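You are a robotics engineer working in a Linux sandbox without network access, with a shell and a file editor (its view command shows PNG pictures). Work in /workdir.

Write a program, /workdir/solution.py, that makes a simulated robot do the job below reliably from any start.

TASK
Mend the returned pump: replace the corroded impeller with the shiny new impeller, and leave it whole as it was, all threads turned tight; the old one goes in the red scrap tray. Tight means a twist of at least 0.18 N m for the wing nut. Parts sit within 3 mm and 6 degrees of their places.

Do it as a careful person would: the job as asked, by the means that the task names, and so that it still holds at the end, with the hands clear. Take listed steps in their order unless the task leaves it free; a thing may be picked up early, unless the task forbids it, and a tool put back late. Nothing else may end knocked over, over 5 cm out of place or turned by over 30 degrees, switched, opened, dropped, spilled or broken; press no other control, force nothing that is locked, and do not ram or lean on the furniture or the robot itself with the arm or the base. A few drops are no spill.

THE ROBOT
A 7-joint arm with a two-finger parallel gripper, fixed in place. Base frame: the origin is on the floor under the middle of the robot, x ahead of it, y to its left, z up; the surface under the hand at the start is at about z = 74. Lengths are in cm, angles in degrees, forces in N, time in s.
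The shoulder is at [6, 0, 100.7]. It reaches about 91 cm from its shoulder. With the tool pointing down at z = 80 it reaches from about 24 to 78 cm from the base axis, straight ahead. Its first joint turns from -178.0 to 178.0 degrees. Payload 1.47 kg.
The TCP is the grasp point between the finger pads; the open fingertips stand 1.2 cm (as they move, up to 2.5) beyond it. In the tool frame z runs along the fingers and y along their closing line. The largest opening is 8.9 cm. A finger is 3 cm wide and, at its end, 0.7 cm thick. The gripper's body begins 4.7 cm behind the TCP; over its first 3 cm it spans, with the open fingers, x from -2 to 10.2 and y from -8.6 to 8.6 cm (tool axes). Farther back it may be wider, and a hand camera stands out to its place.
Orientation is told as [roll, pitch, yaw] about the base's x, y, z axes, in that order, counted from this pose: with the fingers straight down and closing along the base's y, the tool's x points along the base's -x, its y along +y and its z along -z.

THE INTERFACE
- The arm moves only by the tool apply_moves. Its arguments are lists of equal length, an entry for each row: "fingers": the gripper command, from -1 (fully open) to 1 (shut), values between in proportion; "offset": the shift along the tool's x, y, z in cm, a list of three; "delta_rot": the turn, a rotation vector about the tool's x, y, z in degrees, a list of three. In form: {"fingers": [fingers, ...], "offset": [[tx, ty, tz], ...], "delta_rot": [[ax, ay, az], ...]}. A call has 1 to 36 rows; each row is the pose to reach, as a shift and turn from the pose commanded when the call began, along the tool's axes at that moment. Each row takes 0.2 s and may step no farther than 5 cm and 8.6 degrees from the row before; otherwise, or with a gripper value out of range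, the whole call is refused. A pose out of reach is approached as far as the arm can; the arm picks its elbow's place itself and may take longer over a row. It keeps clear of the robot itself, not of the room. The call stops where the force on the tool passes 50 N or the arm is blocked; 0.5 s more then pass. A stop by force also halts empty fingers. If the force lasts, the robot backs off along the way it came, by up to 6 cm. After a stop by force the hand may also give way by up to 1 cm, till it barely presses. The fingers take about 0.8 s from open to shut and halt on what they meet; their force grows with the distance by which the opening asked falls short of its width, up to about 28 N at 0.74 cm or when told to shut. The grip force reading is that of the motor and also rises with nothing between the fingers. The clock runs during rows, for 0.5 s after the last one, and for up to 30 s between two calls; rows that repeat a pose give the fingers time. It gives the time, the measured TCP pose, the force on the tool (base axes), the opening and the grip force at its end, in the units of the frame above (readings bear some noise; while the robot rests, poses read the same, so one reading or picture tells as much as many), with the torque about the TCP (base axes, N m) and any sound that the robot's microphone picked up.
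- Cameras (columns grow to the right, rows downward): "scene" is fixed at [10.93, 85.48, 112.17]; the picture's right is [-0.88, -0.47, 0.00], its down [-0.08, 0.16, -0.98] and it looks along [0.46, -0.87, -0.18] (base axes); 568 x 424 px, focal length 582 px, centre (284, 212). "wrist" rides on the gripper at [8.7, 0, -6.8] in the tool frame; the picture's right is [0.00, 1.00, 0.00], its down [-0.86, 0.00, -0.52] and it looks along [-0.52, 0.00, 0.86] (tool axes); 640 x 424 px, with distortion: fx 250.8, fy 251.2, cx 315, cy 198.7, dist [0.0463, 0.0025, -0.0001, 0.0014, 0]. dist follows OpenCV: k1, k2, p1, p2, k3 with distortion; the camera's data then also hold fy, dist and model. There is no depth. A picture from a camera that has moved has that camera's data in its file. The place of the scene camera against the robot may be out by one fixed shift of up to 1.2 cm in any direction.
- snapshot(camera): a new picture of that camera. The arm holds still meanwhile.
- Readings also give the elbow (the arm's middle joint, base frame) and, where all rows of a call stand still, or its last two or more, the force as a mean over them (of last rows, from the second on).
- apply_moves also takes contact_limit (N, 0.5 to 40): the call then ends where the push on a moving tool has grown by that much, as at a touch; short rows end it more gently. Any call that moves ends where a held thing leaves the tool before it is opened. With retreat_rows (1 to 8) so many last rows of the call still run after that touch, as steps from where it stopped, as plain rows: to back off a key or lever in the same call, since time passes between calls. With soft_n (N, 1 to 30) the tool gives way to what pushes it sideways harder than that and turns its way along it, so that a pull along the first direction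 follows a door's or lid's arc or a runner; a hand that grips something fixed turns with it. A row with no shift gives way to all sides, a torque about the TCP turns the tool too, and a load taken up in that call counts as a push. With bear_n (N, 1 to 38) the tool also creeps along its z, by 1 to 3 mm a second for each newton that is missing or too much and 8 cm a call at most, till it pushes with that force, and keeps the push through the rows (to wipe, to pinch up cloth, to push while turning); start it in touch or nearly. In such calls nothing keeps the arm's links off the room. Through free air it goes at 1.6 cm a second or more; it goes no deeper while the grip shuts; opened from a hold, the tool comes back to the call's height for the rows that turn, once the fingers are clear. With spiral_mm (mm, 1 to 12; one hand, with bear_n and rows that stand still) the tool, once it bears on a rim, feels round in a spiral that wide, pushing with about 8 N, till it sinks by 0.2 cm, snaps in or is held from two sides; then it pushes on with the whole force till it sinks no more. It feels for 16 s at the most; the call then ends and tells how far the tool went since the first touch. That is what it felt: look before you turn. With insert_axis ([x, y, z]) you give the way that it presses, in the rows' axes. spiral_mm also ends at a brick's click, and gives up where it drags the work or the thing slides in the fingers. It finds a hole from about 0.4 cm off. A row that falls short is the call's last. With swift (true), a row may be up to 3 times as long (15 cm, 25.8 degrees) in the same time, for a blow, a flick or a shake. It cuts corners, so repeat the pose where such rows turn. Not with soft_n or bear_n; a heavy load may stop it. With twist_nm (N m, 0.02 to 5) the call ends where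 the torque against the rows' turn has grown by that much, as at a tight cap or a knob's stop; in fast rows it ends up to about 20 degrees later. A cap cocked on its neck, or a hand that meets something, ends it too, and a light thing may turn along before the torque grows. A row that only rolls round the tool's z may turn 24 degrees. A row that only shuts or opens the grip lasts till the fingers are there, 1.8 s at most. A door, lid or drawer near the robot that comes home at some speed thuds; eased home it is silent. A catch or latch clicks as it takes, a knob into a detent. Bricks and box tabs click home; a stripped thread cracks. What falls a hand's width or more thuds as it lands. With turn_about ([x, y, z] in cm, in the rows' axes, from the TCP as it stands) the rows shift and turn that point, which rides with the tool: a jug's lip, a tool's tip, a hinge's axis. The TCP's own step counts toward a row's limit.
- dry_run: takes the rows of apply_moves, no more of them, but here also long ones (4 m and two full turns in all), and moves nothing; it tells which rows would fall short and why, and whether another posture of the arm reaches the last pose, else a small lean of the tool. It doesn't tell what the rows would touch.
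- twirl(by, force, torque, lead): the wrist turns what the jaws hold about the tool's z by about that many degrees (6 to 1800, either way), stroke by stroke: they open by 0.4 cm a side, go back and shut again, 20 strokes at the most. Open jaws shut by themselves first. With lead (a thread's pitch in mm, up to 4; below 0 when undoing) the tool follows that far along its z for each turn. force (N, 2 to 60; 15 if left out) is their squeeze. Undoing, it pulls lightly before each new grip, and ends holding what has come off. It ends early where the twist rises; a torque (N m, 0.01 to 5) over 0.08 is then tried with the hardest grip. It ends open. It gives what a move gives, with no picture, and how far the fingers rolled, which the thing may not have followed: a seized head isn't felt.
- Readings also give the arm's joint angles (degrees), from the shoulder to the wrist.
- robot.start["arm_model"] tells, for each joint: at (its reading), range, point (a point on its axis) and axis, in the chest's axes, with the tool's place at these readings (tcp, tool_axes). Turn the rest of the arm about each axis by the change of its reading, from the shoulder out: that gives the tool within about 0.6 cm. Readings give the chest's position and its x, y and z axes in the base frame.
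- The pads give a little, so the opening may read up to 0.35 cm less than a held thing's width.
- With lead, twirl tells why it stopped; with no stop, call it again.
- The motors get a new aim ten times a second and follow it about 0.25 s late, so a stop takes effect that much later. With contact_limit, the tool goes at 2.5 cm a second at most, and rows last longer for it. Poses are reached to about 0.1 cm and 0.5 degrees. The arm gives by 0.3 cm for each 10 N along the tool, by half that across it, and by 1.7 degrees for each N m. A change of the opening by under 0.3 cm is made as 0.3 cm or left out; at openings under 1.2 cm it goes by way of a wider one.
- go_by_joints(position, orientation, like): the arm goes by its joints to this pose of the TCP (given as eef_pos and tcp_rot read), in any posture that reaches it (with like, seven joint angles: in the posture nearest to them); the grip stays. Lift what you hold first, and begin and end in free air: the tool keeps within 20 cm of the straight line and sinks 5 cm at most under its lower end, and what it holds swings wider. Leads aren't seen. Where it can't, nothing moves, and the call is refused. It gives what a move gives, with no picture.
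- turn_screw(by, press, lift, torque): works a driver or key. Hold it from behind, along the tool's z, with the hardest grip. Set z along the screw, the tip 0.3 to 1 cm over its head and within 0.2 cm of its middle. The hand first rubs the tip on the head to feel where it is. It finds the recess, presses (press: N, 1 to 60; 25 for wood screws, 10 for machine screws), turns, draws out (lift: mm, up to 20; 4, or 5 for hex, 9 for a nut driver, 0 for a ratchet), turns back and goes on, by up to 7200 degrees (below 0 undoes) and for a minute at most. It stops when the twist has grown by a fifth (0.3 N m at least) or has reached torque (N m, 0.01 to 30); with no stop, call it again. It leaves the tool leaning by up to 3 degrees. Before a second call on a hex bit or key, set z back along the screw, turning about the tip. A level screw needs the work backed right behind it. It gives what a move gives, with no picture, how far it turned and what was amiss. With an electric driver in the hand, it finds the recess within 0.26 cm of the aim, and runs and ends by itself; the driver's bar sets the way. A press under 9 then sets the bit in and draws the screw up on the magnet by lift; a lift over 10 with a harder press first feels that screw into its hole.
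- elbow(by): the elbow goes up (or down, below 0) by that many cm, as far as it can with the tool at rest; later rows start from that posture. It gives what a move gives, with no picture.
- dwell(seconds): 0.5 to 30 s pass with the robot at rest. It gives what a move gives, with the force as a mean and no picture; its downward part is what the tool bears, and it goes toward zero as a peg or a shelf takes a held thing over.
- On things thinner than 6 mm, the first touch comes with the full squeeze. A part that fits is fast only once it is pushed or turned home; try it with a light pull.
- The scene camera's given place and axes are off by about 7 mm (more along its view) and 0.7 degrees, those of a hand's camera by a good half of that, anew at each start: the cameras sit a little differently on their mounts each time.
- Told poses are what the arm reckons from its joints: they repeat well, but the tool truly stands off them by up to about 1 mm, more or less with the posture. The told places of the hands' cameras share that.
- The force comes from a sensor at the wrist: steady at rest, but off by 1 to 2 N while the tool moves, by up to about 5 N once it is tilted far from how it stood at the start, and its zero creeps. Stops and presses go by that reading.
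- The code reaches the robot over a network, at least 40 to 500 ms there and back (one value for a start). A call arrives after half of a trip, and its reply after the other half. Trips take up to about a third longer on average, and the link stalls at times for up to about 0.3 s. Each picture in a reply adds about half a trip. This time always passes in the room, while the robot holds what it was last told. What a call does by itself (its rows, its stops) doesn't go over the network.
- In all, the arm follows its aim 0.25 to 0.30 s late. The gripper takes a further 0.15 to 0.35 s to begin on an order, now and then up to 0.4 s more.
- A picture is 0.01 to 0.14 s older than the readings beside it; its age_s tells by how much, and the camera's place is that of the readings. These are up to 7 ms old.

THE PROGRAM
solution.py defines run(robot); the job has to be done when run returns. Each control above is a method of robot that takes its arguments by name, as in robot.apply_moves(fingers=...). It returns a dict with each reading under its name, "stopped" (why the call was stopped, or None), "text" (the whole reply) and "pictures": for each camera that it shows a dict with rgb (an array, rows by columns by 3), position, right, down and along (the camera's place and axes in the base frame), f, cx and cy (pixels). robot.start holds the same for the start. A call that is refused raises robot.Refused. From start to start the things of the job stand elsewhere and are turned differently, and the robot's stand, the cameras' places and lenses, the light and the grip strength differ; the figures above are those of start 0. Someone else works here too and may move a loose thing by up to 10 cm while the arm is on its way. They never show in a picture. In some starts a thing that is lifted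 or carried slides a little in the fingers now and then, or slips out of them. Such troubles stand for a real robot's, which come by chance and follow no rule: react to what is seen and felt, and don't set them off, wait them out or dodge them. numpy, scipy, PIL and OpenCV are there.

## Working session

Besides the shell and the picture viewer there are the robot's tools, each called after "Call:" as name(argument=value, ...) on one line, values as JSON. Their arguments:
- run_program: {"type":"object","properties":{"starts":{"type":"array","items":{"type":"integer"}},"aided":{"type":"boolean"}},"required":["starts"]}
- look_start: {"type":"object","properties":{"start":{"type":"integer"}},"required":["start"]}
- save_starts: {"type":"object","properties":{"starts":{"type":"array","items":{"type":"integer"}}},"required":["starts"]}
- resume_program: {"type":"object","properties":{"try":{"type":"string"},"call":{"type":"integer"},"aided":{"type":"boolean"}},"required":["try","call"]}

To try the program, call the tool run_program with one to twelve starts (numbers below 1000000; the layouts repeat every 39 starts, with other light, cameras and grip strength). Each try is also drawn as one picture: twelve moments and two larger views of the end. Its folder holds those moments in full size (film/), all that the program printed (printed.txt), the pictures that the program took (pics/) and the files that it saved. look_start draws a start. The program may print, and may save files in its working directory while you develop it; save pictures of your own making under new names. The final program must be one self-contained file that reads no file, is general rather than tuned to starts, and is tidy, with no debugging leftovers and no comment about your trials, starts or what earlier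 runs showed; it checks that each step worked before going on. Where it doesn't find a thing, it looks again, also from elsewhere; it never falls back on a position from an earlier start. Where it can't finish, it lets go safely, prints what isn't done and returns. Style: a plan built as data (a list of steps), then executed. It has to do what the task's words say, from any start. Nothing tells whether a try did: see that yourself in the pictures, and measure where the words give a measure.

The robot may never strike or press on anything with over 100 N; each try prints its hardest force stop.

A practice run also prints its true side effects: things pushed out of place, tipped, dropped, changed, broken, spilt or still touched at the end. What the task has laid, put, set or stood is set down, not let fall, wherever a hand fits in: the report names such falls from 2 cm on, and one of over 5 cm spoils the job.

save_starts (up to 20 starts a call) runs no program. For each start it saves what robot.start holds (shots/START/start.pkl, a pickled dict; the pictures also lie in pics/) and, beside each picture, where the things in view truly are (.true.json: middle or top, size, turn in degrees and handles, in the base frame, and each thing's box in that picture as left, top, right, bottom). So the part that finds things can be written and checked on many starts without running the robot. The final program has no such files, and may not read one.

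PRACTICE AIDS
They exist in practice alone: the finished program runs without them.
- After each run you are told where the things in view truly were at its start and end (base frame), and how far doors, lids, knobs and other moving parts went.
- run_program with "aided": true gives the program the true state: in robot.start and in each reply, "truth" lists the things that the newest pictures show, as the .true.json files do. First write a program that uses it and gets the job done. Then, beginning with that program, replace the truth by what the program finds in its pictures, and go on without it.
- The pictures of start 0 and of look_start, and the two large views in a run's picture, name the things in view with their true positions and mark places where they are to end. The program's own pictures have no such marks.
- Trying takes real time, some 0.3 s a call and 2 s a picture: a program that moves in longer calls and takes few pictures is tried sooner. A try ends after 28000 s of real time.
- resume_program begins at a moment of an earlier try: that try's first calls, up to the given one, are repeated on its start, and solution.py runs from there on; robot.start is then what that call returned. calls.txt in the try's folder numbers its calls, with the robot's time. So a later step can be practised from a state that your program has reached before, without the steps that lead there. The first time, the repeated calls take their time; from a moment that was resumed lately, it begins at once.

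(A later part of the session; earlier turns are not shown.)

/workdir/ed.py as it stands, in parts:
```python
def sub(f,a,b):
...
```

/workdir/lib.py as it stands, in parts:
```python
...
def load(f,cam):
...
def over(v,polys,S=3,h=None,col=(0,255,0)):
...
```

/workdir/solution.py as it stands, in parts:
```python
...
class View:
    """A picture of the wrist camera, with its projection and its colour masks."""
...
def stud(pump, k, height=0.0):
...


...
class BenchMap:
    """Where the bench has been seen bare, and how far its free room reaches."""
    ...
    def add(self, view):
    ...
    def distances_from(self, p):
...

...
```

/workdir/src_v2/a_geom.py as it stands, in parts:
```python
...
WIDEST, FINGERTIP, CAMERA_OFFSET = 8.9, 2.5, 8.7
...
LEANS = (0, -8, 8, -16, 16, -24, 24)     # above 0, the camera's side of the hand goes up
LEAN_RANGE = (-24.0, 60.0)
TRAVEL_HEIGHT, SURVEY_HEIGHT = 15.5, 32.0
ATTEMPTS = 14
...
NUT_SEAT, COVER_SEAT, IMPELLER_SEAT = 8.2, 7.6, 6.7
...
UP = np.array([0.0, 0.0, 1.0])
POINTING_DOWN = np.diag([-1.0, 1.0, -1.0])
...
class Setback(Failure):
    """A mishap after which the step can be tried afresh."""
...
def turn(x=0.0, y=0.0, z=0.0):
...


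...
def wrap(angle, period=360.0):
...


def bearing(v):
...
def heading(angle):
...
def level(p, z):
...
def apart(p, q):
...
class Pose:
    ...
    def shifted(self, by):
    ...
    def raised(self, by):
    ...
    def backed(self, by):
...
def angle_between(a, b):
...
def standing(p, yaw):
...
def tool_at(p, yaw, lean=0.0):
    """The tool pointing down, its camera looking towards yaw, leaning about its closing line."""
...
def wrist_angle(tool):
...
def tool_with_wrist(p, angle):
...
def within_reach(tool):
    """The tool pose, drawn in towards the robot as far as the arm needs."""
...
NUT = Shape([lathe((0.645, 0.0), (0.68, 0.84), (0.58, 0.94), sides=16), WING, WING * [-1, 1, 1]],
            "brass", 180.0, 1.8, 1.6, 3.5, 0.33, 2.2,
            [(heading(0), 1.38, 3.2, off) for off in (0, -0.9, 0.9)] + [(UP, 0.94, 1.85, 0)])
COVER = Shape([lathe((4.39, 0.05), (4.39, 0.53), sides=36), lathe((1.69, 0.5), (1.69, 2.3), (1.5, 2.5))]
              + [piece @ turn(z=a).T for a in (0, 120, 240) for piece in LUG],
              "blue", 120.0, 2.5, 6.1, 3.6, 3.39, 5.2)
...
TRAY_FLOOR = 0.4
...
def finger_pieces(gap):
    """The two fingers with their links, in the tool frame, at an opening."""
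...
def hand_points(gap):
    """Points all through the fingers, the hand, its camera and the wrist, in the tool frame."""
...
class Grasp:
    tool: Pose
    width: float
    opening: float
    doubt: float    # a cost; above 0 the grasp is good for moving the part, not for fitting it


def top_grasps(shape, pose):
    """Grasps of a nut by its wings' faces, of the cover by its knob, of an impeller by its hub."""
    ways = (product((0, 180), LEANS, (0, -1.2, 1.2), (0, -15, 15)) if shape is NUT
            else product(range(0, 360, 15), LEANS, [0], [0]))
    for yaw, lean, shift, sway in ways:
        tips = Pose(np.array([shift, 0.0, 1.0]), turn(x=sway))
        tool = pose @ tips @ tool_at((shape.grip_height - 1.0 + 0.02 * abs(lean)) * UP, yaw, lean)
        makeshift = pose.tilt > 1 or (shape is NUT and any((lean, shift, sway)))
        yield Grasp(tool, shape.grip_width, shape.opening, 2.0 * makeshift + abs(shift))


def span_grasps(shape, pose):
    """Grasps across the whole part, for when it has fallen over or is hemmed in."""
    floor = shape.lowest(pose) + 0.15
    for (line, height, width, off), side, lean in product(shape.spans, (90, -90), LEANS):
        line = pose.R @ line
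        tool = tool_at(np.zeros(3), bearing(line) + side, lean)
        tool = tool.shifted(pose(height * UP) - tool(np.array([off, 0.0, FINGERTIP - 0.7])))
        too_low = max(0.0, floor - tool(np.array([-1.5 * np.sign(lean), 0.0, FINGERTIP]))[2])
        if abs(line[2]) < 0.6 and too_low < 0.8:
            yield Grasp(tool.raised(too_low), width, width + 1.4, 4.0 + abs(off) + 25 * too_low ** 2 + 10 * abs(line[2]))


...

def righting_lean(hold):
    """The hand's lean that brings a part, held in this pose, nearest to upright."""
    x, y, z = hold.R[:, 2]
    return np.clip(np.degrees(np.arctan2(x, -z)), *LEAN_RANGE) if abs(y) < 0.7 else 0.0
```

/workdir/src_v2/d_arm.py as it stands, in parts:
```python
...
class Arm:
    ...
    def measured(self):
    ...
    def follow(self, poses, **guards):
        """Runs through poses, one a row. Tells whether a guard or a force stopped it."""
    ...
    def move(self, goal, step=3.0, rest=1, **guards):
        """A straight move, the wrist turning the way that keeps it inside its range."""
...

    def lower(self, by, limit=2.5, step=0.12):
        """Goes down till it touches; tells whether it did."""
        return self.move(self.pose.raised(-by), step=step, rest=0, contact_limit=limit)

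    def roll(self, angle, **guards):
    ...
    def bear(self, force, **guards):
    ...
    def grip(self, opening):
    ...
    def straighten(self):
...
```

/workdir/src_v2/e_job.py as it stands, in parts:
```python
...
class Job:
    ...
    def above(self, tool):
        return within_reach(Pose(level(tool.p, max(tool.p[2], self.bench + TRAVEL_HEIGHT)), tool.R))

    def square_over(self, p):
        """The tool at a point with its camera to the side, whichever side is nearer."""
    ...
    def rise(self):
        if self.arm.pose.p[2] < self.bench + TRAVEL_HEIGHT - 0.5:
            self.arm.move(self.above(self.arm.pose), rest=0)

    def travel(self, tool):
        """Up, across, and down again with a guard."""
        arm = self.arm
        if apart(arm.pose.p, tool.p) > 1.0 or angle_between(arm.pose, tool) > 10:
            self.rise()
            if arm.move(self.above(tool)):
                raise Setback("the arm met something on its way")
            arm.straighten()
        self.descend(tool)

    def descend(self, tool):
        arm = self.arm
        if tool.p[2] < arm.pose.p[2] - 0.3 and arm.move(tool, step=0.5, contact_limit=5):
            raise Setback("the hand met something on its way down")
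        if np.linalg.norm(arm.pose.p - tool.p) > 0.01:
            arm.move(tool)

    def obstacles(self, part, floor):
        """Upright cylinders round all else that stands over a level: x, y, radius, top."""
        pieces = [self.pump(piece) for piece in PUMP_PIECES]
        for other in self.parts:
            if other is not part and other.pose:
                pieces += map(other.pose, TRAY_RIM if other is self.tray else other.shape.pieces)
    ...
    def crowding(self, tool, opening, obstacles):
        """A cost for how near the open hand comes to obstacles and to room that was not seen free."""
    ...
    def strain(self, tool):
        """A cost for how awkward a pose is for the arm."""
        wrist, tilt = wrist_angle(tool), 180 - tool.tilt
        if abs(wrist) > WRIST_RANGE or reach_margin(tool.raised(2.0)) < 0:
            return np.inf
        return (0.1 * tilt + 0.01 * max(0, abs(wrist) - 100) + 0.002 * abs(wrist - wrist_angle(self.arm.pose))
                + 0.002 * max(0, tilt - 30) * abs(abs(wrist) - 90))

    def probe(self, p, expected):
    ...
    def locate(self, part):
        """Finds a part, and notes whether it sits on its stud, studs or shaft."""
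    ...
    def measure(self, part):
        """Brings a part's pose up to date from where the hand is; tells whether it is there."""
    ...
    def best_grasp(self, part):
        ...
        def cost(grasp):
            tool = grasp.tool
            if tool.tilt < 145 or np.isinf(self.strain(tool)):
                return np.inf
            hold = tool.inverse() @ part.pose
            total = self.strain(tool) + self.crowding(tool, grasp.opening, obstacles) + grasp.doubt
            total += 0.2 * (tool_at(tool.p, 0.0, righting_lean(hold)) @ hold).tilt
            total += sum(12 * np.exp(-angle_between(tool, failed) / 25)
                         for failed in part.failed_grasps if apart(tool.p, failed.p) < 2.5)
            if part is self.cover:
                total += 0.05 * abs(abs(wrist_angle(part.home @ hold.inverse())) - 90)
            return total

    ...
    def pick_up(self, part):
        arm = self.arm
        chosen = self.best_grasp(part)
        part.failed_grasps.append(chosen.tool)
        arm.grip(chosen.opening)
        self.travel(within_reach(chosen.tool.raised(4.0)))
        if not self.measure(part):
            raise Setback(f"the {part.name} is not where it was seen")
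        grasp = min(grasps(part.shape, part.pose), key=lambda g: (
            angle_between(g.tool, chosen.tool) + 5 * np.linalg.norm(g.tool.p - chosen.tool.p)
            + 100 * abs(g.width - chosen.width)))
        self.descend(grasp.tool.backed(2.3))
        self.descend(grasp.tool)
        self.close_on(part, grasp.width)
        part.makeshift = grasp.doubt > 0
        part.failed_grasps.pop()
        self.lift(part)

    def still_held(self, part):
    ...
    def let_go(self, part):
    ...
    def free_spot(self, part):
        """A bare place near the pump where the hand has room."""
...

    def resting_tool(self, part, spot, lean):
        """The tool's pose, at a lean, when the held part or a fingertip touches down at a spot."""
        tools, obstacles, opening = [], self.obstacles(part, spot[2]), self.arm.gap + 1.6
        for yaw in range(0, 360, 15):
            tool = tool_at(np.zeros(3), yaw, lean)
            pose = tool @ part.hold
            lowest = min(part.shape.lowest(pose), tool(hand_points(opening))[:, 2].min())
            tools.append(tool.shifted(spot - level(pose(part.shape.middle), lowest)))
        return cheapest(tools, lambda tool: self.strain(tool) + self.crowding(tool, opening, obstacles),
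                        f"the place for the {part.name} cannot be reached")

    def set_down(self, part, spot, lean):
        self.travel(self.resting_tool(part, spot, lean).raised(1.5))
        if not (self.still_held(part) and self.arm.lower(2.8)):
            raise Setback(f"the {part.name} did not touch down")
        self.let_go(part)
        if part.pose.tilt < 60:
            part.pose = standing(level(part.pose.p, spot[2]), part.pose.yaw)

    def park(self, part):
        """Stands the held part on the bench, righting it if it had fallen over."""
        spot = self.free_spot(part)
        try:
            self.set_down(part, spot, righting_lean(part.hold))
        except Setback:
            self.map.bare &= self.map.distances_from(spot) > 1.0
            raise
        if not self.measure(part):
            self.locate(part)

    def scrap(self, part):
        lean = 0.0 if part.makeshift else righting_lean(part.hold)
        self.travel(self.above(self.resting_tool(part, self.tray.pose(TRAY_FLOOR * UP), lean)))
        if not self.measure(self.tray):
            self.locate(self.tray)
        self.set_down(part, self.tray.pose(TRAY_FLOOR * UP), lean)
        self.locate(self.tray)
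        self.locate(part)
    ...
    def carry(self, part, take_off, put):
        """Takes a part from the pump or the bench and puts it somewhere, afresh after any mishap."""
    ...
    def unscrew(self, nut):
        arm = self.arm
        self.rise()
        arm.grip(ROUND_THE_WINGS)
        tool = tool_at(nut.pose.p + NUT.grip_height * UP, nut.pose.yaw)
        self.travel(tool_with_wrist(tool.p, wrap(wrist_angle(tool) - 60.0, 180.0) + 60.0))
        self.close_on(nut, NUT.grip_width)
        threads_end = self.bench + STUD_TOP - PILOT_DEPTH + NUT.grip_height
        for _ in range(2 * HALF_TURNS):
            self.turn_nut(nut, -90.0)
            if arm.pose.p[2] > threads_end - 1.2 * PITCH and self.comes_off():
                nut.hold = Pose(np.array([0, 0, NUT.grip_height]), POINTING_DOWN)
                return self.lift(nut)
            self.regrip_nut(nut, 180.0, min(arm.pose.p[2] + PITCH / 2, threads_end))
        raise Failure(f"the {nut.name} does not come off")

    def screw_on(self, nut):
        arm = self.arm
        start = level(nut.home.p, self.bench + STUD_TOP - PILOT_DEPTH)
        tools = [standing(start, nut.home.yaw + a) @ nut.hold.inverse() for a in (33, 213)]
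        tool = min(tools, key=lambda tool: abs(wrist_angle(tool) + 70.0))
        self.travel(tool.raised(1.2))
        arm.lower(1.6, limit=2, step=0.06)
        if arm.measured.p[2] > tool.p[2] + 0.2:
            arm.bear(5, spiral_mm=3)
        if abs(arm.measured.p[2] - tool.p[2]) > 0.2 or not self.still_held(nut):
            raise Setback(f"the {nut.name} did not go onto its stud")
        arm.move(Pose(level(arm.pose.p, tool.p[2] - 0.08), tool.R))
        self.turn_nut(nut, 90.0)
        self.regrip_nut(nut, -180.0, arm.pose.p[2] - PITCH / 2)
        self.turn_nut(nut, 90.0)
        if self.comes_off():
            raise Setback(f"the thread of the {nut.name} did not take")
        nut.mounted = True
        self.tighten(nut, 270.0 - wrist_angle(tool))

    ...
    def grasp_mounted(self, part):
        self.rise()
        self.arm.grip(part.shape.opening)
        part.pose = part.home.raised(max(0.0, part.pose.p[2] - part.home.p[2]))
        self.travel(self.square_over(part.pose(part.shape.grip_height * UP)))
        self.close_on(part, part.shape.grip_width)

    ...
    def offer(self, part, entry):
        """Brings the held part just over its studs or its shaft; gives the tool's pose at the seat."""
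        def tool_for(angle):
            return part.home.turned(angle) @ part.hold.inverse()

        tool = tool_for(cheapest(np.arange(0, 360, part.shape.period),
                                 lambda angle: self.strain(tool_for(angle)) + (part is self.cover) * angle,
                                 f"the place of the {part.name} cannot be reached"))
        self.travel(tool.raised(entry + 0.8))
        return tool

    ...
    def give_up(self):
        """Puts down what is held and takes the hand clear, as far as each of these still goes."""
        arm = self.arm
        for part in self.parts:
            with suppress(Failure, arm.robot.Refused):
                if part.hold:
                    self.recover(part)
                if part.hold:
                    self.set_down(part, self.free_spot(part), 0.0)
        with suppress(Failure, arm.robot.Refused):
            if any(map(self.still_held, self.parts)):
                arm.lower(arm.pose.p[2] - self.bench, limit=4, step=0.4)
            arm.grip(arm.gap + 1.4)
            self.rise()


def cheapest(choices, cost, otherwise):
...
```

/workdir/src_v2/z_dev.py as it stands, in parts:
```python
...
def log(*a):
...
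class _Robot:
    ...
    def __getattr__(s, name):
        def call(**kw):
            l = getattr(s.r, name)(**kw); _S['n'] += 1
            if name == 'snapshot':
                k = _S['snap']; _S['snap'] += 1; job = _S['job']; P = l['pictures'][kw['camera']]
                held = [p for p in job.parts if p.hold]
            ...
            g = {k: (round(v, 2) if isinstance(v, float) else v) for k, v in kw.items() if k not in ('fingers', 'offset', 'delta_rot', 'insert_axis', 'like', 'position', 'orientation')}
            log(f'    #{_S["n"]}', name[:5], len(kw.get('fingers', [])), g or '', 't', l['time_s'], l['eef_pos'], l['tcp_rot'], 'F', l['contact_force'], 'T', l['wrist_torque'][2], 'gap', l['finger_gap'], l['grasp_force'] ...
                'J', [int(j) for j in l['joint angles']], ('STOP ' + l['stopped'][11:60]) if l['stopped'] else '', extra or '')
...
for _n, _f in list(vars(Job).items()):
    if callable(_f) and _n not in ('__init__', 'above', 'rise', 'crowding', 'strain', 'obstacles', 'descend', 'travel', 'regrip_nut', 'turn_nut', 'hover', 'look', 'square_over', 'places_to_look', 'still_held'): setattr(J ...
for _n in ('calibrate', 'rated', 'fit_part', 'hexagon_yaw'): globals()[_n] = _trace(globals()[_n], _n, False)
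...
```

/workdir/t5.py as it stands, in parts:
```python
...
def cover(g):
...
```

```bash
cd /workdir; awk '/#606 /,/#921 /' runs/017_start28/log.txt | grep -E "^<<< (best_grasp|measure False)|^<<<< resting|SNAP" | awk '/SNAP/{match($0,/\(.wing n., \[5[0-9.]*, -[^)]*\)/); s=substr($0,RSTART+11,RLENGTH-11); if(s!=p)print "   ",$3,s; p=s; next}{print substr($0,1,75)}' | head -40; awk '/#604 /,/#612 /' runs/017_start29/log.txt | cut -c1-330
```

```text
    p044 [51.7, -7.5, 74.7], 64.0, 90)
<<< best_grasp G(P(51.29,-7.39,76.59 y154.0 t0.0) w3.2 d7.3 lean0) P(52.55,
<<<< resting_tool P(55.89,-8.10,76.94 y-180.0 t24.0) P(52.51,-7.92,74.58 y1
    p047 [54.5, -7.9, 74.6], 94.0, 117)
<<< measure False P(56.29,-8.15,74.51 y-123.3 t61.2)
<<< best_grasp G(P(54.14,-8.00,76.64 y-175.4 t0.0) w3.2 d9.4 lean0) P(55.38
<<<< resting_tool P(55.97,-8.14,76.88 y-180.0 t24.0) P(55.37,-7.93,74.98 y9
    p053 [55.0, -8.1, 74.6], 90.0, 117)
<<< measure False P(56.47,-8.10,74.96 y123.6 t91.8)
<<< best_grasp G(P(54.62,-8.23,76.67 y-179.3 t0.0) w3.2 d9.4 lean0) P(55.85
<<<< resting_tool P(55.91,-8.13,76.88 y-180.0 t24.0) P(55.89,-8.22,75.04 y9
    p059 [55.0, -8.1, 74.6], 89.0, 117)
<<< measure False P(56.49,-8.10,74.90 y97.1 t93.2)
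<<< best_grasp G(P(54.64,-8.16,76.66 y178.6 t0.0) w3.2 d9.5 lean0) P(55.86,
<<<< resting_tool P(55.98,-8.13,76.88 y-180.0 t24.0) P(55.83,-8.20,75.03 y8
    p065 [55.1, -8.1, 74.6], 90.0, 117)
<<< measure False P(56.46,-8.11,74.87 y90.4 t93.4)
<<< best_grasp G(P(54.71,-8.15,76.59 y179.6 t0.0) w3.2 d9.2 lean0) P(55.94,
<<<< resting_tool P(55.93,-8.14,76.88 y-180.0 t24.0) P(55.90,-8.17,74.97 y9
    p071 [55.0, -8.1, 74.6], 91.0, 117)
<<< measure False P(56.44,-8.12,74.90 y117.4 t92.7)
<<< best_grasp G(P(54.65,-8.19,76.66 y-179.1 t0.0) w3.2 d9.1 lean0) P(55.88
<<<< resting_tool P(55.92,-8.14,76.88 y-180.0 t24.0) P(55.88,-8.16,75.06 y9
    p077 [55.0, -8.1, 74.6], 90.0, 117)
<<< measure False P(56.49,-8.15,74.97 y111.9 t93.6)
<<< best_grasp G(P(54.65,-8.19,76.67 y-180.0 t0.0) w3.2 d9.2 lean0) P(55.87
<<<< resting_tool P(55.95,-8.13,76.88 y-180.0 t24.0) P(55.87,-8.21,75.07 y9
    p083 [55.0, -8.1, 74.6], 89.0, 117)
<<< measure False P(56.44,-8.13,74.97 y102.4 t93.6)
<<< best_grasp G(P(54.65,-8.21,76.63 y179.3 t0.0) w3.2 d9.1 lean0) P(55.87,
<<<< resting_tool P(55.91,-8.14,76.88 y-180.0 t24.0) P(55.84,-8.18,75.03 y9
    p089 [54.9, -8.1, 74.6], 89.0, 117)
<<< measure False P(56.45,-8.10,74.98 y106.0 t94.1)
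<<< best_grasp G(P(54.56,-8.17,76.65 y178.6 t0.0) w3.2 d8.8 lean0) P(55.76,
<<<< resting_tool P(55.94,-8.14,76.88 y-180.0 t24.0) P(55.77,-8.16,75.11 y9
    p095 [55.0, -8.1, 74.6], 90.0, 117)
<<< measure False P(56.41,-8.11,74.99 y105.5 t95.4)
<<< best_grasp G(P(54.62,-8.15,76.60 y179.4 t0.0) w3.2 d9.5 lean0) P(55.85,
<<<< resting_tool P(55.97,-8.13,76.88 y-180.0 t24.0) P(55.81,-8.15,74.96 y9
<<< measure False P(56.39,-8.11,74.89 y90.1 t92.7)
    #604 apply 19 {'contact_limit': 5} t 1107.8 [56.81, 20.93, 80.8] [0.1, 8.1, 133.2] F [0.0, -0.4, 0.1] T 0.0 gap 4.59 0.1 J [22, 25, 2, 111, -13, 41, 81]  
>>> measure wing nut 2
    #605 SNAP p067 ('shiny ', [67.0, 10.0, 81.8], 28.0, 0) ('impell', [66.2, 10.0, 82.9], -90.0, 0) ('wing n', [56.2, -3.5, 74.9], 90.0, 0) ('wing n', [69.7, 14.6, 83.1], -70.0, 0) ('wing n', [55.9, 21.8, 74.7], -137.0, 90) ('red sc', [68.0, -14.0, 76.0], -87.0, 0)
<<<< rated [0.87,P(55.43,22.57,74.67 y123.5 t91.8)]
<<< measure True P(55.43,22.57,74.67 y123.5 t91.8)
    #606 apply 5 {'contact_limit': 5} t 1109.5 [56.52, 21.27, 79.11] [0.2, 8.0, 130.7] F [0.6, -0.7, 0.0] T 0.01 gap 4.59 0.0 J [23, 27, 1, 111, -13, 39, 84]  
    #607 apply 6 {'contact_limit': 5} t 1111.3 [56.68, 21.04, 76.79] [0.2, 8.0, 130.7] F [0.2, -0.6, 0.3] T 0.0 gap 4.59 0.2 J [23, 30, 0, 111, -13, 36, 84]  
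>>> close_on wing nut 2 3.20
    #608 apply 1  t 1112.8 [56.86, 21.19, 77.23] [-0.3, 8.0, 130.3] F [1.8, 0.3, 4.5] T -0.01 gap 1.4 27.8 J [23, 29, 0, 111, -13, 36, 85]  
!!! close_on Setback('the fingers missed the wing nut 2')
!! pick_up Setback('the fingers missed the wing nut 2')
>> recover wing nut 2
>>> let_go wing nut 2
    #609 apply 1  t 1114.4 [56.83, 21.18, 77.22] [-0.3, 8.0, 130.3] F [0.3, -0.7, -0.1] T 0.01 gap 2.76 0.0 J [23, 29, 0, 111, -13, 36, 85]  
    #610 apply 3  t 1115.6 [56.35, 21.48, 80.72] [0.0, 8.0, 130.3] F [0.3, -0.4, 0.2] T 0.0 gap 2.76 0.0 J [24, 25, 1, 111, -12, 41, 84]  
    #611 apply 3  t 1116.8 [56.3, 21.45, 89.47] [0.0, 7.9, 130.3] F [0.0, -0.4, -0.3] T 0.01 gap 2.76 0.1 J [23, 17, 2, 107, -10, 53, 81]  
>> locate wing nut 2
>>> examine wing nut 2 [55.43 22.57 74.67]
    #612 apply 5  t 1118.3 [54.43, 24.89, 89.48] [0.0, 0.2, 112.2] F [-0.1, -0.6, -0.1] T 0.0 gap 2.76 0.2 J [24, 18, 2, 105, -1, 56, 95]  
```

```bash
cd /workdir; f(){ awk "/#$2 /,/#$3 /" runs/$1/log.txt | grep -v -E "rated|^> " | sed -E "s/ J \[[^]]*\]//; s/\('(shiny|impell|red sc|scrap|corrod)[^)]*\)//g" | cut -c1-230; }; f 017_start26 473 514; echo; f 017_start34 586 600
```

```text
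    #473 SNAP p042   ('wing n', [54.5, 21.9, 74.9], 105.0, 0) ('wing n', [69.7, 14.6, 83.1], -70.0, 0) ('wing n', [52.5, 0.4, 74.9], -90.0, 0)   
<<< measure True P(52.32,0.29,73.87 y-90.3 t0.0)
    #474 apply 5 {'contact_limit': 5} t 891.2 [52.44, 0.15, 79.68] [0.1, 0.2, -90.0] F [0.2, 0.6, 0.2] T -0.02 gap 2.21 0.1  
    #475 apply 6 {'contact_limit': 5} t 893.0 [52.46, 0.18, 77.36] [0.1, 0.2, -90.0] F [0.0, 0.4, 0.3] T -0.02 gap 2.21 0.0  
>>> close_on wing nut 2 0.33
    #476 apply 1  t 894.5 [52.45, 0.18, 77.36] [0.1, 0.2, -90.0] F [0.1, 0.4, 0.3] T -0.03 gap 0.32 25.3  
>>> lift wing nut 2
    #477 apply 4  t 895.9 [52.44, 0.15, 78.85] [0.1, 0.2, -90.0] F [0.3, 0.2, 0.6] T -0.03 gap 0.32 25.2  
>> screw_on wing nut 2
    #478 apply 4  t 897.4 [52.32, 0.15, 89.37] [0.0, 0.2, -90.0] F [0.4, -0.1, 0.4] T -0.03 gap 0.32 25.6  
    #479 apply 6  t 899.2 [61.71, 9.85, 89.4] [0.2, 0.2, -56.5] F [0.0, 0.8, 0.9] T -0.02 gap 0.32 25.8  
    #480 apply 6 {'contact_limit': 5} t 901.0 [61.71, 9.87, 87.35] [0.2, 0.3, -56.6] F [0.2, 0.5, 0.5] T -0.03 gap 0.32 25.4  
    #481 apply 27 {'contact_limit': 2} t 906.0 [61.77, 9.82, 86.13] [0.2, 0.2, -56.6] F [1.2, -0.5, -1.5] T -0.02 gap 0.32 25.5 STOP row 22: the force on the tool changed by as much  
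    #482 apply 2  t 907.0 [61.78, 9.89, 86.37] [0.2, 0.2, -56.6] F [0.2, 0.4, 0.9] T -0.02 gap 0.32 25.6  
    #483 apply 10  t 909.7 [61.66, 10.04, 86.47] [0.1, 0.0, 99.4] F [-4.2, 1.5, 5.3] T -0.04 gap 0.32 26.1  
    #484 apply 1  t 911.5 [61.66, 10.04, 86.48] [0.1, 0.1, 99.2] F [-0.1, 0.2, 0.7] T -0.03 gap 3.79 0.0  
    #485 apply 8  t 913.8 [61.75, 9.91, 86.39] [0.2, 0.2, -80.1] F [0.5, 0.4, 0.9] T -0.03 gap 3.79 0.0  
    #486 apply 1  t 914.6 [61.72, 9.9, 86.22] [0.2, 0.2, -80.4] F [0.1, 0.3, 0.9] T -0.03 gap 3.79 0.0  
    #487 apply 1  t 916.0 [61.66, 9.85, 86.21] [0.0, 0.2, -81.9] F [-2.6, 0.4, 0.8] T -0.82 gap 1.56 27.8  
!! screw_on Setback('the fingers missed the wing nut 2')
>> recover wing nut 2
    #488 apply 10  t 918.7 [61.69, 9.96, 88.76] [0.2, 0.2, -80.4] F [0.4, 0.4, 0.2] T -0.03 gap 0.32 25.8  
    #489 apply 1  t 919.5 [61.62, 9.96, 89.59] [0.1, 0.2, -80.4] F [0.0, 0.4, 0.4] T -0.03 gap 0.32 25.4  
>> park wing nut 2
>>> free_spot wing nut 2
<<< free_spot [52.36  0.41 73.87] P(52.32,0.29,73.87 y-90.3 t0.0)
>>> set_down wing nut 2 [52.36  0.41 73.87] 0.20
>>>> resting_tool wing nut 2 [52.36  0.41 73.87] 0.20
<<<< resting_tool P(52.35,0.30,77.36 y-90.0 t0.2) P(52.32,0.29,73.87 y-90.3 t0.0)
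    #490 apply 6  t 921.4 [52.44, 0.12, 89.59] [-0.1, 0.3, -89.7] F [0.1, 0.6, 0.4] T -0.03 gap 0.32 24.7  
    #491 apply 23 {'contact_limit': 5} t 926.6 [52.43, 0.15, 79.05] [-0.2, 0.3, -89.7] F [0.3, 0.5, 1.0] T -0.02 gap 0.32 25.1  
    #492 apply 24 {'contact_limit': 2.5} t 930.4 [52.49, 0.19, 77.53] [-0.2, 0.3, -89.7] F [-0.1, 0.1, 0.8] T -0.03 gap 0.32 25.7 STOP row 16: the force on the tool changed by as much  
>>>> let_go wing nut 2
    #493 apply 1  t 931.7 [52.5, 0.19, 77.53] [-0.2, 0.3, -89.7] F [0.2, 0.3, 0.5] T -0.03 gap 2.21 0.0  
    #494 apply 3  t 932.9 [52.42, 0.1, 81.5] [0.0, 0.3, -89.7] F [0.4, 0.1, 0.6] T -0.03 gap 2.21 0.1  
>>> measure wing nut 2
    #495 SNAP p043   ('wing n', [54.5, 21.9, 74.9], 105.0, 0) ('wing n', [69.7, 14.6, 83.1], -70.0, 0) ('wing n', [52.6, 0.3, 74.9], 90.0, 0)   
<<< measure True P(52.44,0.23,73.87 y-89.8 t0.0)
>> locate wing nut 2
>>> examine wing nut 2 [52.44  0.23 73.87]
    #496 apply 3  t 934.3 [52.4, 0.13, 89.36] [0.0, 0.3, -89.6] F [-0.2, 0.4, 0.7] T -0.03 gap 2.21 0.0  
    #497 apply 2  t 935.4 [52.54, -2.4, 89.42] [0.0, 0.2, -89.5] F [0.1, 0.3, 0.6] T -0.03 gap 2.21 0.0  
    #498 SNAP p044   ('wing n', [54.5, 21.9, 74.9], 105.0, 0) ('wing n', [69.7, 14.6, 83.1], -70.0, 0) ('wing n', [52.6, 0.3, 74.9], 90.0, 0)   
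    #499 apply 24  t 941.0 [52.49, 2.57, 89.37] [0.1, 0.0, 90.7] F [0.5, 0.5, 0.6] T -0.03 gap 2.21 0.0  
    #500 SNAP p045   ('wing n', [54.5, 21.9, 74.9], 105.0, 0) ('wing n', [69.7, 14.6, 83.1], -70.0, 0) ('wing n', [52.6, 0.3, 74.9], 90.0, 0) 
<<<< fit_part [0.81,P(52.43,0.23,73.87 y89.7 t0.0)]
<<< examine True P(52.43,0.23,73.87 y-90.3 t0.0)
>> pick_up wing nut 2
>>> best_grasp wing nut 2
<<< best_grasp G(P(52.43,0.23,77.37 y89.7 t0.0) w0.3 d0.0 lean0) P(52.43,0.23,73.87 y-90.3 t0.0)
    #501 apply 1  t 943.8 [52.49, 2.56, 89.38] [0.0, -0.1, 90.8] F [0.6, 0.4, 0.5] T -0.03 gap 2.21 0.0  
    #502 apply 2  t 944.8 [52.47, 0.07, 89.35] [0.0, -0.1, 90.3] F [0.0, 0.2, 0.8] T -0.03 gap 2.21 0.0  
    #503 apply 17 {'contact_limit': 5} t 948.9 [52.51, 0.07, 81.37] [0.1, -0.1, 90.2] F [0.3, 0.6, 0.7] T -0.03 gap 2.21 0.1  
>>> measure wing nut 2
    #504 SNAP p046   ('wing n', [54.5, 21.9, 74.9], 105.0, 0) ('wing n', [69.7, 14.6, 83.1], -70.0, 0) ('wing n', [52.6, 0.3, 74.9], 90.0, 0) 
<<< measure True P(52.44,0.26,73.87 y-89.2 t0.0)
    #505 apply 5 {'contact_limit': 5} t 950.7 [52.51, 0.13, 79.66] [0.1, -0.1, 91.3] F [0.3, 0.1, 0.8] T -0.03 gap 2.21 0.1  
    #506 apply 6 {'contact_limit': 5} t 952.5 [52.53, 0.12, 77.39] [0.1, -0.1, 91.3] F [0.3, 0.6, 0.8] T -0.03 gap 2.21 0.1  
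>>> close_on wing nut 2 0.33
    #507 apply 1  t 954.0 [52.54, 0.12, 77.4] [0.1, -0.1, 91.3] F [0.2, 0.6, 0.8] T -0.02 gap 0.32 25.5  
>>> lift wing nut 2
    #508 apply 4  t 955.5 [52.49, 0.13, 78.87] [0.1, -0.1, 91.3] F [-0.1, 0.8, 0.4] T -0.03 gap 0.32 25.9  
>> screw_on wing nut 2
    #509 apply 4  t 956.9 [52.52, 0.09, 89.36] [0.2, -0.1, 91.3] F [-0.4, 0.1, 0.0] T -0.03 gap 0.32 25.3  
    #510 apply 28  t 963.1 [61.61, 10.06, 89.36] [0.1, 0.0, -56.3] F [0.2, 0.3, 0.5] T -0.03 gap 0.32 25.4  
    #511 apply 5 {'contact_limit': 5} t 964.8 [61.58, 10.06, 87.39] [0.1, 0.1, -56.4] F [0.3, 0.3, 0.6] T -0.03 gap 0.32 26.0  
    #512 apply 27 {'contact_limit': 2} t 969.1 [61.66, 10.04, 86.58] [0.1, 0.0, -56.4] F [0.4, 0.6, 0.8] T -0.03 gap 0.32 25.3 STOP row 18: the force on the tool changed by as much  
    #513 apply 5 {'bear_n': 5, 'spiral_mm': 3} t 974.8 [61.33, 10.11, 86.42] [0.9, 0.0, -56.1] F [0.1, 1.1, 1.7] T -0.03 gap 0.36 25.3 STOP row 5: it sank and bears again, or is held from t ['the tool went since the first touch: [
!! screw_on Setback('the wing nut 2 did not go onto its stud')
>> recover wing nut 2
    #514 apply 10  t 977.4 [61.35, 10.08, 88.9] [0.9, 0.0, -56.1] F [0.2, 0.3, 0.8] T -0.04 gap 0.36 25.6  

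    #586 SNAP p047   ('wing n', [50.5, 13.2, 74.9], 105.0, 0) ('wing n', [64.6, 4.6, 83.1], 112.0, 0) ('wing n', [56.7, 0.0, 83.1], 104.0, 0) 
<<<< fit_part [0.86,P(50.58,13.28,73.96 y105.5 t0.0)]
<<< examine True P(50.58,13.28,73.96 y-74.5 t0.0)
>> pick_up wing nut 3
>>> best_grasp wing nut 3
<<< best_grasp G(P(50.58,13.28,77.46 y105.5 t0.0) w0.3 d0.0 lean0) P(50.58,13.28,73.96 y-74.5 t0.0)
    #587 apply 1  t 1171.0 [49.98, 15.63, 89.45] [0.0, 0.1, 104.8] F [1.2, -0.2, 0.2] T 0.0 gap 2.2 0.1  
    #588 apply 2  t 1172.2 [50.63, 13.25, 89.45] [-0.1, 0.0, 105.4] F [1.6, -0.2, 0.9] T 0.01 gap 2.2 0.1  
    #589 apply 17 {'contact_limit': 5} t 1176.4 [50.59, 13.28, 81.42] [0.0, 0.0, 105.4] F [1.1, -0.3, 0.4] T 0.0 gap 2.2 0.2  
>>> measure wing nut 3
    #590 SNAP p048   ('wing n', [50.5, 13.2, 74.9], 105.0, 0) ('wing n', [64.6, 4.6, 83.1], 112.0, 0) ('wing n', [56.7, 0.0, 83.1], 104.0, 0) 
<<< measure True P(50.60,13.29,73.96 y-74.6 t0.0)
    #591 apply 5 {'contact_limit': 5} t 1178.6 [50.59, 13.32, 79.75] [0.0, 0.0, 105.4] F [1.1, -0.2, 0.5] T 0.01 gap 2.2 0.1  
    #592 apply 6 {'contact_limit': 5} t 1180.6 [50.63, 13.33, 77.44] [0.0, 0.0, 105.4] F [1.1, -0.3, 0.5] T 0.0 gap 2.2 0.1  
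>>> close_on wing nut 3 0.33
    #593 apply 1  t 1182.2 [50.63, 13.33, 77.45] [0.0, 0.0, 105.4] F [1.2, -0.4, 0.3] T -0.01 gap 0.31 25.9  
>>> lift wing nut 3
    #594 apply 4  t 1183.8 [50.6, 13.3, 78.95] [0.0, 0.0, 105.4] F [1.4, -0.2, 0.2] T 0.02 gap 0.31 25.6  
>> screw_on wing nut 3
    #595 apply 4  t 1185.5 [50.6, 13.32, 89.49] [0.0, 0.0, 105.4] F [0.8, -0.3, 0.2] T 0.0 gap 0.31 25.7  
    #596 apply 26  t 1191.5 [64.66, -4.6, 89.45] [-0.2, -0.1, -57.2] F [0.9, -0.5, 0.6] T 0.02 gap 0.31 25.3  
    #597 apply 6 {'contact_limit': 5} t 1193.5 [64.65, -4.65, 87.38] [-0.2, -0.1, -57.3] F [1.1, -0.2, 0.7] T 0.01 gap 0.31 25.4  
    #598 apply 27 {'contact_limit': 2} t 1197.8 [64.68, -4.68, 86.46] [-0.2, -0.1, -57.3] F [2.5, -0.6, 0.5] T -0.01 gap 0.31 25.8 STOP row 18: the force on the tool changed by as much  
    #599 apply 5 {'bear_n': 5, 'spiral_mm': 3} t 1203.5 [64.65, -4.7, 86.45] [0.7, -0.2, -57.0] F [1.9, -0.4, 1.2] T 0.01 gap 0.31 25.8 STOP row 5: it sank and bears again, or is held from t ['the tool went since the first touch: 
!! screw_on Setback('the wing nut 3 did not go onto its stud')
>> recover wing nut 3
    #600 apply 10  t 1206.3 [64.65, -4.64, 88.91] [0.6, -0.2, -57.0] F [0.7, 0.1, 0.3] T -0.01 gap 0.31 25.2  
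```

```bash
cd /workdir; python3 - <<'E'
from ed import sub
# --- geometry
sub('a_geom.py',"""LEAN_RANGE = (-24.0, 60.0)
""","""LEAN_RANGE = (-24.0, 90.0)
STEEP = 45.0                             # at a greater lean the hand has no room on the bench
""")
sub('a_geom.py',"""[(heading(0), 1.38, 3.2, off) for off in (0, -0.9, 0.9)] + [(UP, 0.94, 1.85, 0)])""",
"""[(heading(0), 1.38, 3.2, off) for off in (0, -1, 1)] + [(UP, 0.94, 1.85, 0)])""")
sub('a_geom.py',"""    doubt: float    # a cost; above 0 the grasp is good for moving the part, not for fitting it
""","""    doubt: float        # a cost; above 0 the grasp is good for moving the part, not for fitting it
    deep: bool = False  # the fingertips go down to what the part lies on
""")
sub('a_geom.py',"""    ways = (product((0, 180), LEANS, (0, -1.2, 1.2), (0, -15, 15)) if shape is NUT
            else product(range(0, 360, 15), LEANS, [0], [0]))
    for yaw, lean, shift, sway in ways:
        tips = Pose(np.array([shift, 0.0, 1.0]), turn(x=sway))
        tool = pose @ tips @ tool_at((shape.grip_height - 1.0 + 0.02 * abs(lean)) * UP, yaw, lean)
        makeshift = pose.tilt > 1 or (shape is NUT and any((lean, shift, sway)))
        yield Grasp(tool, shape.grip_width, shape.opening, 2.0 * makeshift + abs(shift))
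""","""    ways = (product((0, 180), LEANS, (0, -1.2, 1.2), (0, -15, 15)) if shape is NUT
            else product(range(0, 360, 15), LEANS, [0], [0]))
    for yaw, lean, off, sway in ways:
        clearance = min(shape.radius / 2, 1.5) * np.tan(np.radians(abs(lean)))
        tips = Pose((shape.grip_height - FINGERTIP + clearance) * UP, turn(x=sway))
        tool = pose @ tips @ tool_at(np.zeros(3), yaw, lean) @ standing([-off, 0.0, -FINGERTIP], 0.0)
        makeshift = pose.tilt > 1 or (shape is NUT and any((lean, off, sway)))
        if off * lean >= 0:
            yield Grasp(tool, shape.grip_width, shape.opening, 2.0 * makeshift + abs(off))
""")
sub('a_geom.py',"""            yield Grasp(tool.raised(too_low), width, width + 1.4, 4.0 + abs(off) + 25 * too_low ** 2 + 10 * abs(line[2]))
""","""            doubt = 5.0 + off + 25 * too_low ** 2 + 10 * abs(line[2])
            yield Grasp(tool.raised(too_low), width, width + 1.4, doubt, deep=True)
""")
sub('a_geom.py','''def righting_lean(hold):
    """The hand's lean that brings a part, held in this pose, nearest to upright."""
    x, y, z = hold.R[:, 2]
    return np.clip(np.degrees(np.arctan2(x, -z)), *LEAN_RANGE) if abs(y) < 0.7 else 0.0''',
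'''def tilt_at(lean, hold):
    return (tool_at(np.zeros(3), 0.0, lean) @ hold).tilt


def righting_lean(hold):
    """The hand's lean at which a part, held in this pose, comes to stand; 0 if there is none."""
    x, _, z = hold.R[:, 2]
    lean = np.clip(np.degrees(np.arctan2(x, -z)), *LEAN_RANGE)
    return lean if tilt_at(lean, hold) < 40.0 else 0.0''')
# --- arm
sub('d_arm.py','''    def lower(self, by, limit=2.5, step=0.12):
        """Goes down till it touches; tells whether it did."""
        return self.move(self.pose.raised(-by), step=step, rest=0, contact_limit=limit)
''','''    def trim(self, goal):
        """In free air, takes out what the measured pose lacks of a goal."""
        for _ in range(3):
            if np.linalg.norm(self.measured.p - goal.p) < 0.07 and angle_between(self.measured, goal) < 0.5:
                return
            self.pose = self.measured
            self.move(goal, rest=2)

    def come_to_rest(self):
        self.follow([self.pose] * 2)
        self.pose = Pose(level(self.pose.p, self.measured.p[2]), self.pose.R)

    def lower(self, by, limit=2.5, step=0.12):
        """Goes down till it touches; tells whether it did."""
        return self.move(self.pose.raised(-by), step=step, rest=0, contact_limit=limit)
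''')
# --- job
sub('e_job.py','''        return within_reach(Pose(level(tool.p, max(tool.p[2], self.bench + TRAVEL_HEIGHT)), tool.R))
''','''        """The tool raised till the whole hand is clear of the pump."""
        lowest = tool(hand_points(0.0))[:, 2].min()
        return within_reach(tool.raised(max(0.0, self.bench + TRAVEL_HEIGHT - FINGERTIP - lowest)))
''')
sub('e_job.py','''        if self.arm.pose.p[2] < self.bench + TRAVEL_HEIGHT - 0.5:
            self.arm.move(self.above(self.arm.pose), rest=0)
''','''        arm = self.arm
        if self.above(arm.pose).p[2] > arm.pose.p[2] + 0.5:
            arm.move(self.above(arm.pose), rest=0)
        if 180 - arm.pose.tilt > STEEP:
            arm.move(within_reach(tool_at(arm.pose.p, arm.pose.yaw)))
''')
sub('e_job.py','''            self.rise()
            if arm.move(self.above(tool)):
                raise Setback("the arm met something on its way")
            arm.straighten()
''','''            self.rise()
            stations = [tool_at(tool.p, tool.yaw), tool] if 180 - tool.tilt > STEEP else [tool]
            for station in stations:
                if arm.move(self.above(station)):
                    raise Setback("the arm met something on its way")
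                arm.straighten()
''')
sub('e_job.py','''            arm.move(tool)

    def obstacles''','''            arm.move(tool)

    def approach(self, tool):
        self.travel(tool)
        self.arm.trim(tool)

    def obstacles''')
sub('e_job.py',"""        return (0.1 * tilt + 0.01 * max(0, abs(wrist) - 100) + 0.002 * abs(wrist - wrist_angle(self.arm.pose))
                + 0.002 * max(0, tilt - 30) * abs(abs(wrist) - 90))
""","""        return 0.1 * tilt + 0.01 * max(0, abs(wrist) - 100) + 0.002 * abs(wrist - wrist_angle(self.arm.pose))
""")
sub('e_job.py',"""            total += 0.2 * (tool_at(tool.p, 0.0, righting_lean(hold)) @ hold).tilt
""","""            total += 0.2 * tilt_at(righting_lean(hold), hold)
""")
sub('e_job.py','''        self.descend(grasp.tool.backed(2.3))
        self.descend(grasp.tool)
''','''        self.descend(grasp.tool.backed(2.3))
        arm.trim(grasp.tool.backed(2.3))
        self.descend(grasp.tool.raised(0.4 * grasp.deep))
        if grasp.deep and arm.lower(0.9, limit=2, step=0.05):
            arm.move(arm.pose.raised(0.2))
''')
sub('e_job.py','''    def resting_tool(self, part, spot, lean):
        """The tool's pose, at a lean, when the held part or a fingertip touches down at a spot."""
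        tools, obstacles, opening = [], self.obstacles(part, spot[2]), self.arm.gap + 1.6
        for yaw in range(0, 360, 15):
            tool = tool_at(np.zeros(3), yaw, lean)
            pose = tool @ part.hold
            lowest = min(part.shape.lowest(pose), tool(hand_points(opening))[:, 2].min())
            tools.append(tool.shifted(spot - level(pose(part.shape.middle), lowest)))
        return cheapest(tools, lambda tool: self.strain(tool) + self.crowding(tool, opening, obstacles),
                        f"the place for the {part.name} cannot be reached")

    def set_down(self, part, spot, lean):
        self.travel(self.resting_tool(part, spot, lean).raised(1.5))
        if not (self.still_held(part) and self.arm.lower(2.8)):
            raise Setback(f"the {part.name} did not touch down")
        self.let_go(part)
        if part.pose.tilt < 60:
            part.pose = standing(level(part.pose.p, spot[2]), part.pose.yaw)

    def park(self, part):
        """Stands the held part on the bench, righting it if it had fallen over."""
        spot = self.free_spot(part)
        try:
            self.set_down(part, spot, righting_lean(part.hold))
        except Setback:
            self.map.bare &= self.map.distances_from(spot) > 1.0
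            raise
        if not self.measure(part):
            self.locate(part)

    def scrap(self, part):
        lean = 0.0 if part.makeshift else righting_lean(part.hold)
        self.travel(self.above(self.resting_tool(part, self.tray.pose(TRAY_FLOOR * UP), lean)))
        if not self.measure(self.tray):
            self.locate(self.tray)
        self.set_down(part, self.tray.pose(TRAY_FLOOR * UP), lean)
''','''    def resting_tool(self, part, spot, leans):
        """The tool's pose, at one of some leans, when the held part or a fingertip touches down at a spot."""
        tools, obstacles, opening = [], self.obstacles(part, self.bench), self.arm.gap + 1.6
        for yaw, lean in product(range(0, 360, 15), leans):
            tool = tool_at(np.zeros(3), yaw, lean)
            pose = tool @ part.hold
            lowest = min(part.shape.lowest(pose), tool(finger_pieces(opening)[0])[:, 2].min())
            tools.append(tool.shifted(spot - level(pose(part.shape.middle), lowest)))

        def cost(tool):
            sideways = 0.02 * part.makeshift * abs(abs(wrist_angle(tool)) - 70)
            return self.strain(tool) + self.crowding(tool, opening, obstacles) + sideways

        return cheapest(tools, cost, f"the place for the {part.name} cannot be reached")

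    def set_down(self, part, spot, leans):
        self.travel(self.resting_tool(part, spot, leans).raised(1.5))
        if not (self.still_held(part) and self.arm.lower(2.8)):
            raise Setback(f"the {part.name} did not touch down")
        self.let_go(part)
        if part.pose.tilt < 40:
            part.pose = standing(level(part.pose.p, spot[2]), part.pose.yaw)

    def park(self, part):
        """Stands the held part on the bench; a fallen nut on the cover's knob, where the hand can lie level."""
        lean = righting_lean(part.hold)
        if lean > STEEP and part.shape is NUT:
            return self.set_down(part, self.cover.home(COVER.height * UP), [lean])
        spot = self.free_spot(part)
        try:
            self.set_down(part, spot, [min(lean, STEEP)])
        except Setback:
            self.map.bare &= self.map.distances_from(spot) > 1.0
            raise
        if not self.measure(part):
            self.locate(part)

    def scrap(self, part):
        self.locate(self.tray)
        floor = self.tray.pose(TRAY_FLOOR * UP)
        self.set_down(part, floor - heading(bearing(floor)), LEANS)
''')
sub('e_job.py',"self.set_down(part, self.free_spot(part), 0.0)","self.set_down(part, self.free_spot(part), LEANS)")
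sub('e_job.py',"        self.travel(tool_with_wrist(tool.p, wrap(wrist_angle(tool) - 60.0, 180.0) + 60.0))","        self.approach(tool_with_wrist(tool.p, wrap(wrist_angle(tool) - 60.0, 180.0) + 60.0))")
sub('e_job.py','''        self.travel(tool.raised(1.2))
        arm.lower(1.6, limit=2, step=0.06)
        if arm.measured.p[2] > tool.p[2] + 0.2:
            arm.bear(5, spiral_mm=3)
''','''        self.approach(tool.raised(1.2))
        arm.lower(1.6, limit=2, step=0.06)
        arm.come_to_rest()
        if arm.measured.p[2] > tool.p[2] + 0.2:
            arm.bear(5, spiral_mm=3)
            arm.come_to_rest()
''')
sub('e_job.py',"        self.travel(self.square_over(part.pose(part.shape.grip_height * UP)))","        self.approach(self.square_over(part.pose(part.shape.grip_height * UP)))")
sub('e_job.py',"        self.travel(tool.raised(entry + 0.8))","        self.approach(tool.raised(entry + 0.8))")
sub('z_dev.py',"'descend', 'travel',","'descend', 'travel', 'approach',")
sub('z_dev.py',"""'T', l['wrist_torque'][2],""","""'T', l['wrist_torque'][2], 'E', int(l['elbow'][2]),""")
E
grep -n "def carry" -A22 src/e_job.py | head -30
cat > resume_test.py <<'E'

# ---- resume test
def restore(job, run, upto):
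    import glob
    fs = sorted(glob.glob(f'/workdir/runs/{run}/p*.pkl'))[:upto + 1]
    d = pickle.load(open(fs[-1], 'rb')); cam = job.arm.camera
    cam.error, cam.grey, job.bench, job.pump = d['error'], d['grey'], d['bench'], Pose(*d['pump'])
    job.map = BenchMap(job.pump.p)
    for f in fs[1:]:
        e = pickle.load(open(f, 'rb'))
        if e['stack'][-1] in ('measure_pump', 'locate'):
            tool = Pose(np.array(e['eef'], float), Rotation.from_euler('xyz', e['rot'], degrees=True).as_matrix() @ POINTING_DOWN)
            job.map.add(View(e['P'], tool, e['gap'], cam, e['hidden'] or ()))
    for p in job.parts:
        p.pose = Pose(*d['poses'][p.name]) if p.name in d['poses'] else None
    for k, nut in enumerate(job.nuts):
        nut.home = standing(stud(job.pump, k, NUT_SEAT), 90.0)
    job.cover.home = job.pump.raised(COVER_SEAT)
    for p in job.parts: p.mounted = bool(p.pose and p.home and apart(p.pose.p, p.home.p) < 0.4)
def plan(job):
    arm = job.arm
    rng = np.random.default_rng(SEED)
    def nothing(p): pass
    def drop(part, lo, hi, lean=0.0, height=TRAVEL_HEIGHT):
        a = bearing(job.pump.p) + 180 + rng.uniform(-70, 70); r = rng.uniform(lo, hi)
        tool = tool_with_wrist(level(job.pump.p + r * heading(a), job.bench + height), rng.uniform(-150, 150))
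        job.travel(tool_at(tool.p, tool.yaw, lean) if height > 10 else tool @ Pose(np.zeros(3), turn(x=lean)))
        part.pose, part.hold = arm.measured @ part.hold, None
        arm.grip(arm.gap + 2.5); arm.robot.dwell(seconds=1.0)
        log('DROP', part.name, f'r={r:.1f}')
        job.carry(part, job.unscrew, nothing)
        log('RECOVERED', part.name)
    def first(part):
        log('DROP', part.name, 'r=0'); job.carry(part, job.unscrew, nothing); log('RECOVERED', part.name)
    return STEPS(job, drop, first)
E
cat > mkr.sh <<'E'
#!/bin/sh
cd /workdir; ./build.sh dev; cat resume_test.py >> solution.py; echo "$1" >> solution.py; python3 -m py_compile solution.py
E
chmod +x mkr.sh
./mkr.sh 'SEED=0
def STEPS(job, drop, first): return [("r", restore, (job, "017_start28", 44)), ("f", first, (job.nuts[2],))]'; grep -n "elbow" runs/017_start28/log.txt | head -2 | cut -c1-100
```

```text
372:    def carry(self, part, take_off, put):
373-        """Takes a part from the pump or the bench and puts it somewhere, afresh after any mishap."""
374-        mishap = None
375-        for _ in range(ATTEMPTS):
376-            try:
377-                if mishap:
378-                    self.recover(part)
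379-                if not part.hold:
380-                    if mishap or not part.mounted:
381-                        self.locate(part)
382-                    (take_off if part.mounted else self.pick_up)(part)
383-                if put in (self.park, self.scrap) or not part.makeshift:
384-                    return put(part)
385-                self.park(part)
386-                mishap = None
387-            except Setback as setback:
388-                mishap = setback
389-        raise Failure(str(mishap or f"the {part.name} could not be stood upright"))
390-
391-    # -- the nuts
392-
393-    def turn_nut(self, nut, wrist, **guards):
394-        """Turns the held nut till the wrist is at an angle; the hand's sway tells where the stud is."""
1520 solution.py
58:    #40 elbow 0 {'by': 15} t 74.0 [47.79, -6.95, 89.59] [0.1, -0.1, -95.5] F [-0.1, 0.0, 0.0] T 0
67:    #44 elbow 0 {'by': 15} t 82.3 [69.66, 9.45, 89.5] [-0.2, 0.0, 90.2] F [-0.1, -0.6, 0.1] T 0.0
```

Call:
resume_program(try="017_start28", call=608, aided=true)

```text
start 28: the program ran to its end; ended at 1240 s after 38 calls; force stops 0; side effects: rw nut is still touched; picture: runs/018_start28/film.png
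truly, at the start (base frame, cm): shiny new impeller middle [47.9, -4.3, 75.1], turned 85.0 degrees; impeller cover middle [66.2, 5.0, 82.8], turned -90.0 degrees; wing nut middle [69.7, 0.4, 83.1], turned -90.0 degrees; wing nut middle [69.7, 9.6, 83.1], turned -90.0 degrees; wing nut middle [61.7, 5.0, 83.1], turned -90.0 degrees
truly, at the end (base frame, cm): impeller cover middle [66.2, 5.0, 82.8], turned -90.0 degrees; wing nut middle [55.1, -8.9, 76.4], turned -50.0 degrees; wing nut middle [69.7, 9.6, 83.1], turned 111.0 degrees; wing nut middle [61.7, 5.0, 83.1], turned 107.0 degrees; corroded impeller middle [68.6, -18.5, 75.5], turned 176.0 degrees; red scrap tray middle [68.0, -19.0, 76.0], turned -87.0 degrees; leaflet middle [91.6, -5.2, 87.3], turned -98.0 degrees
The pump is mended.
```

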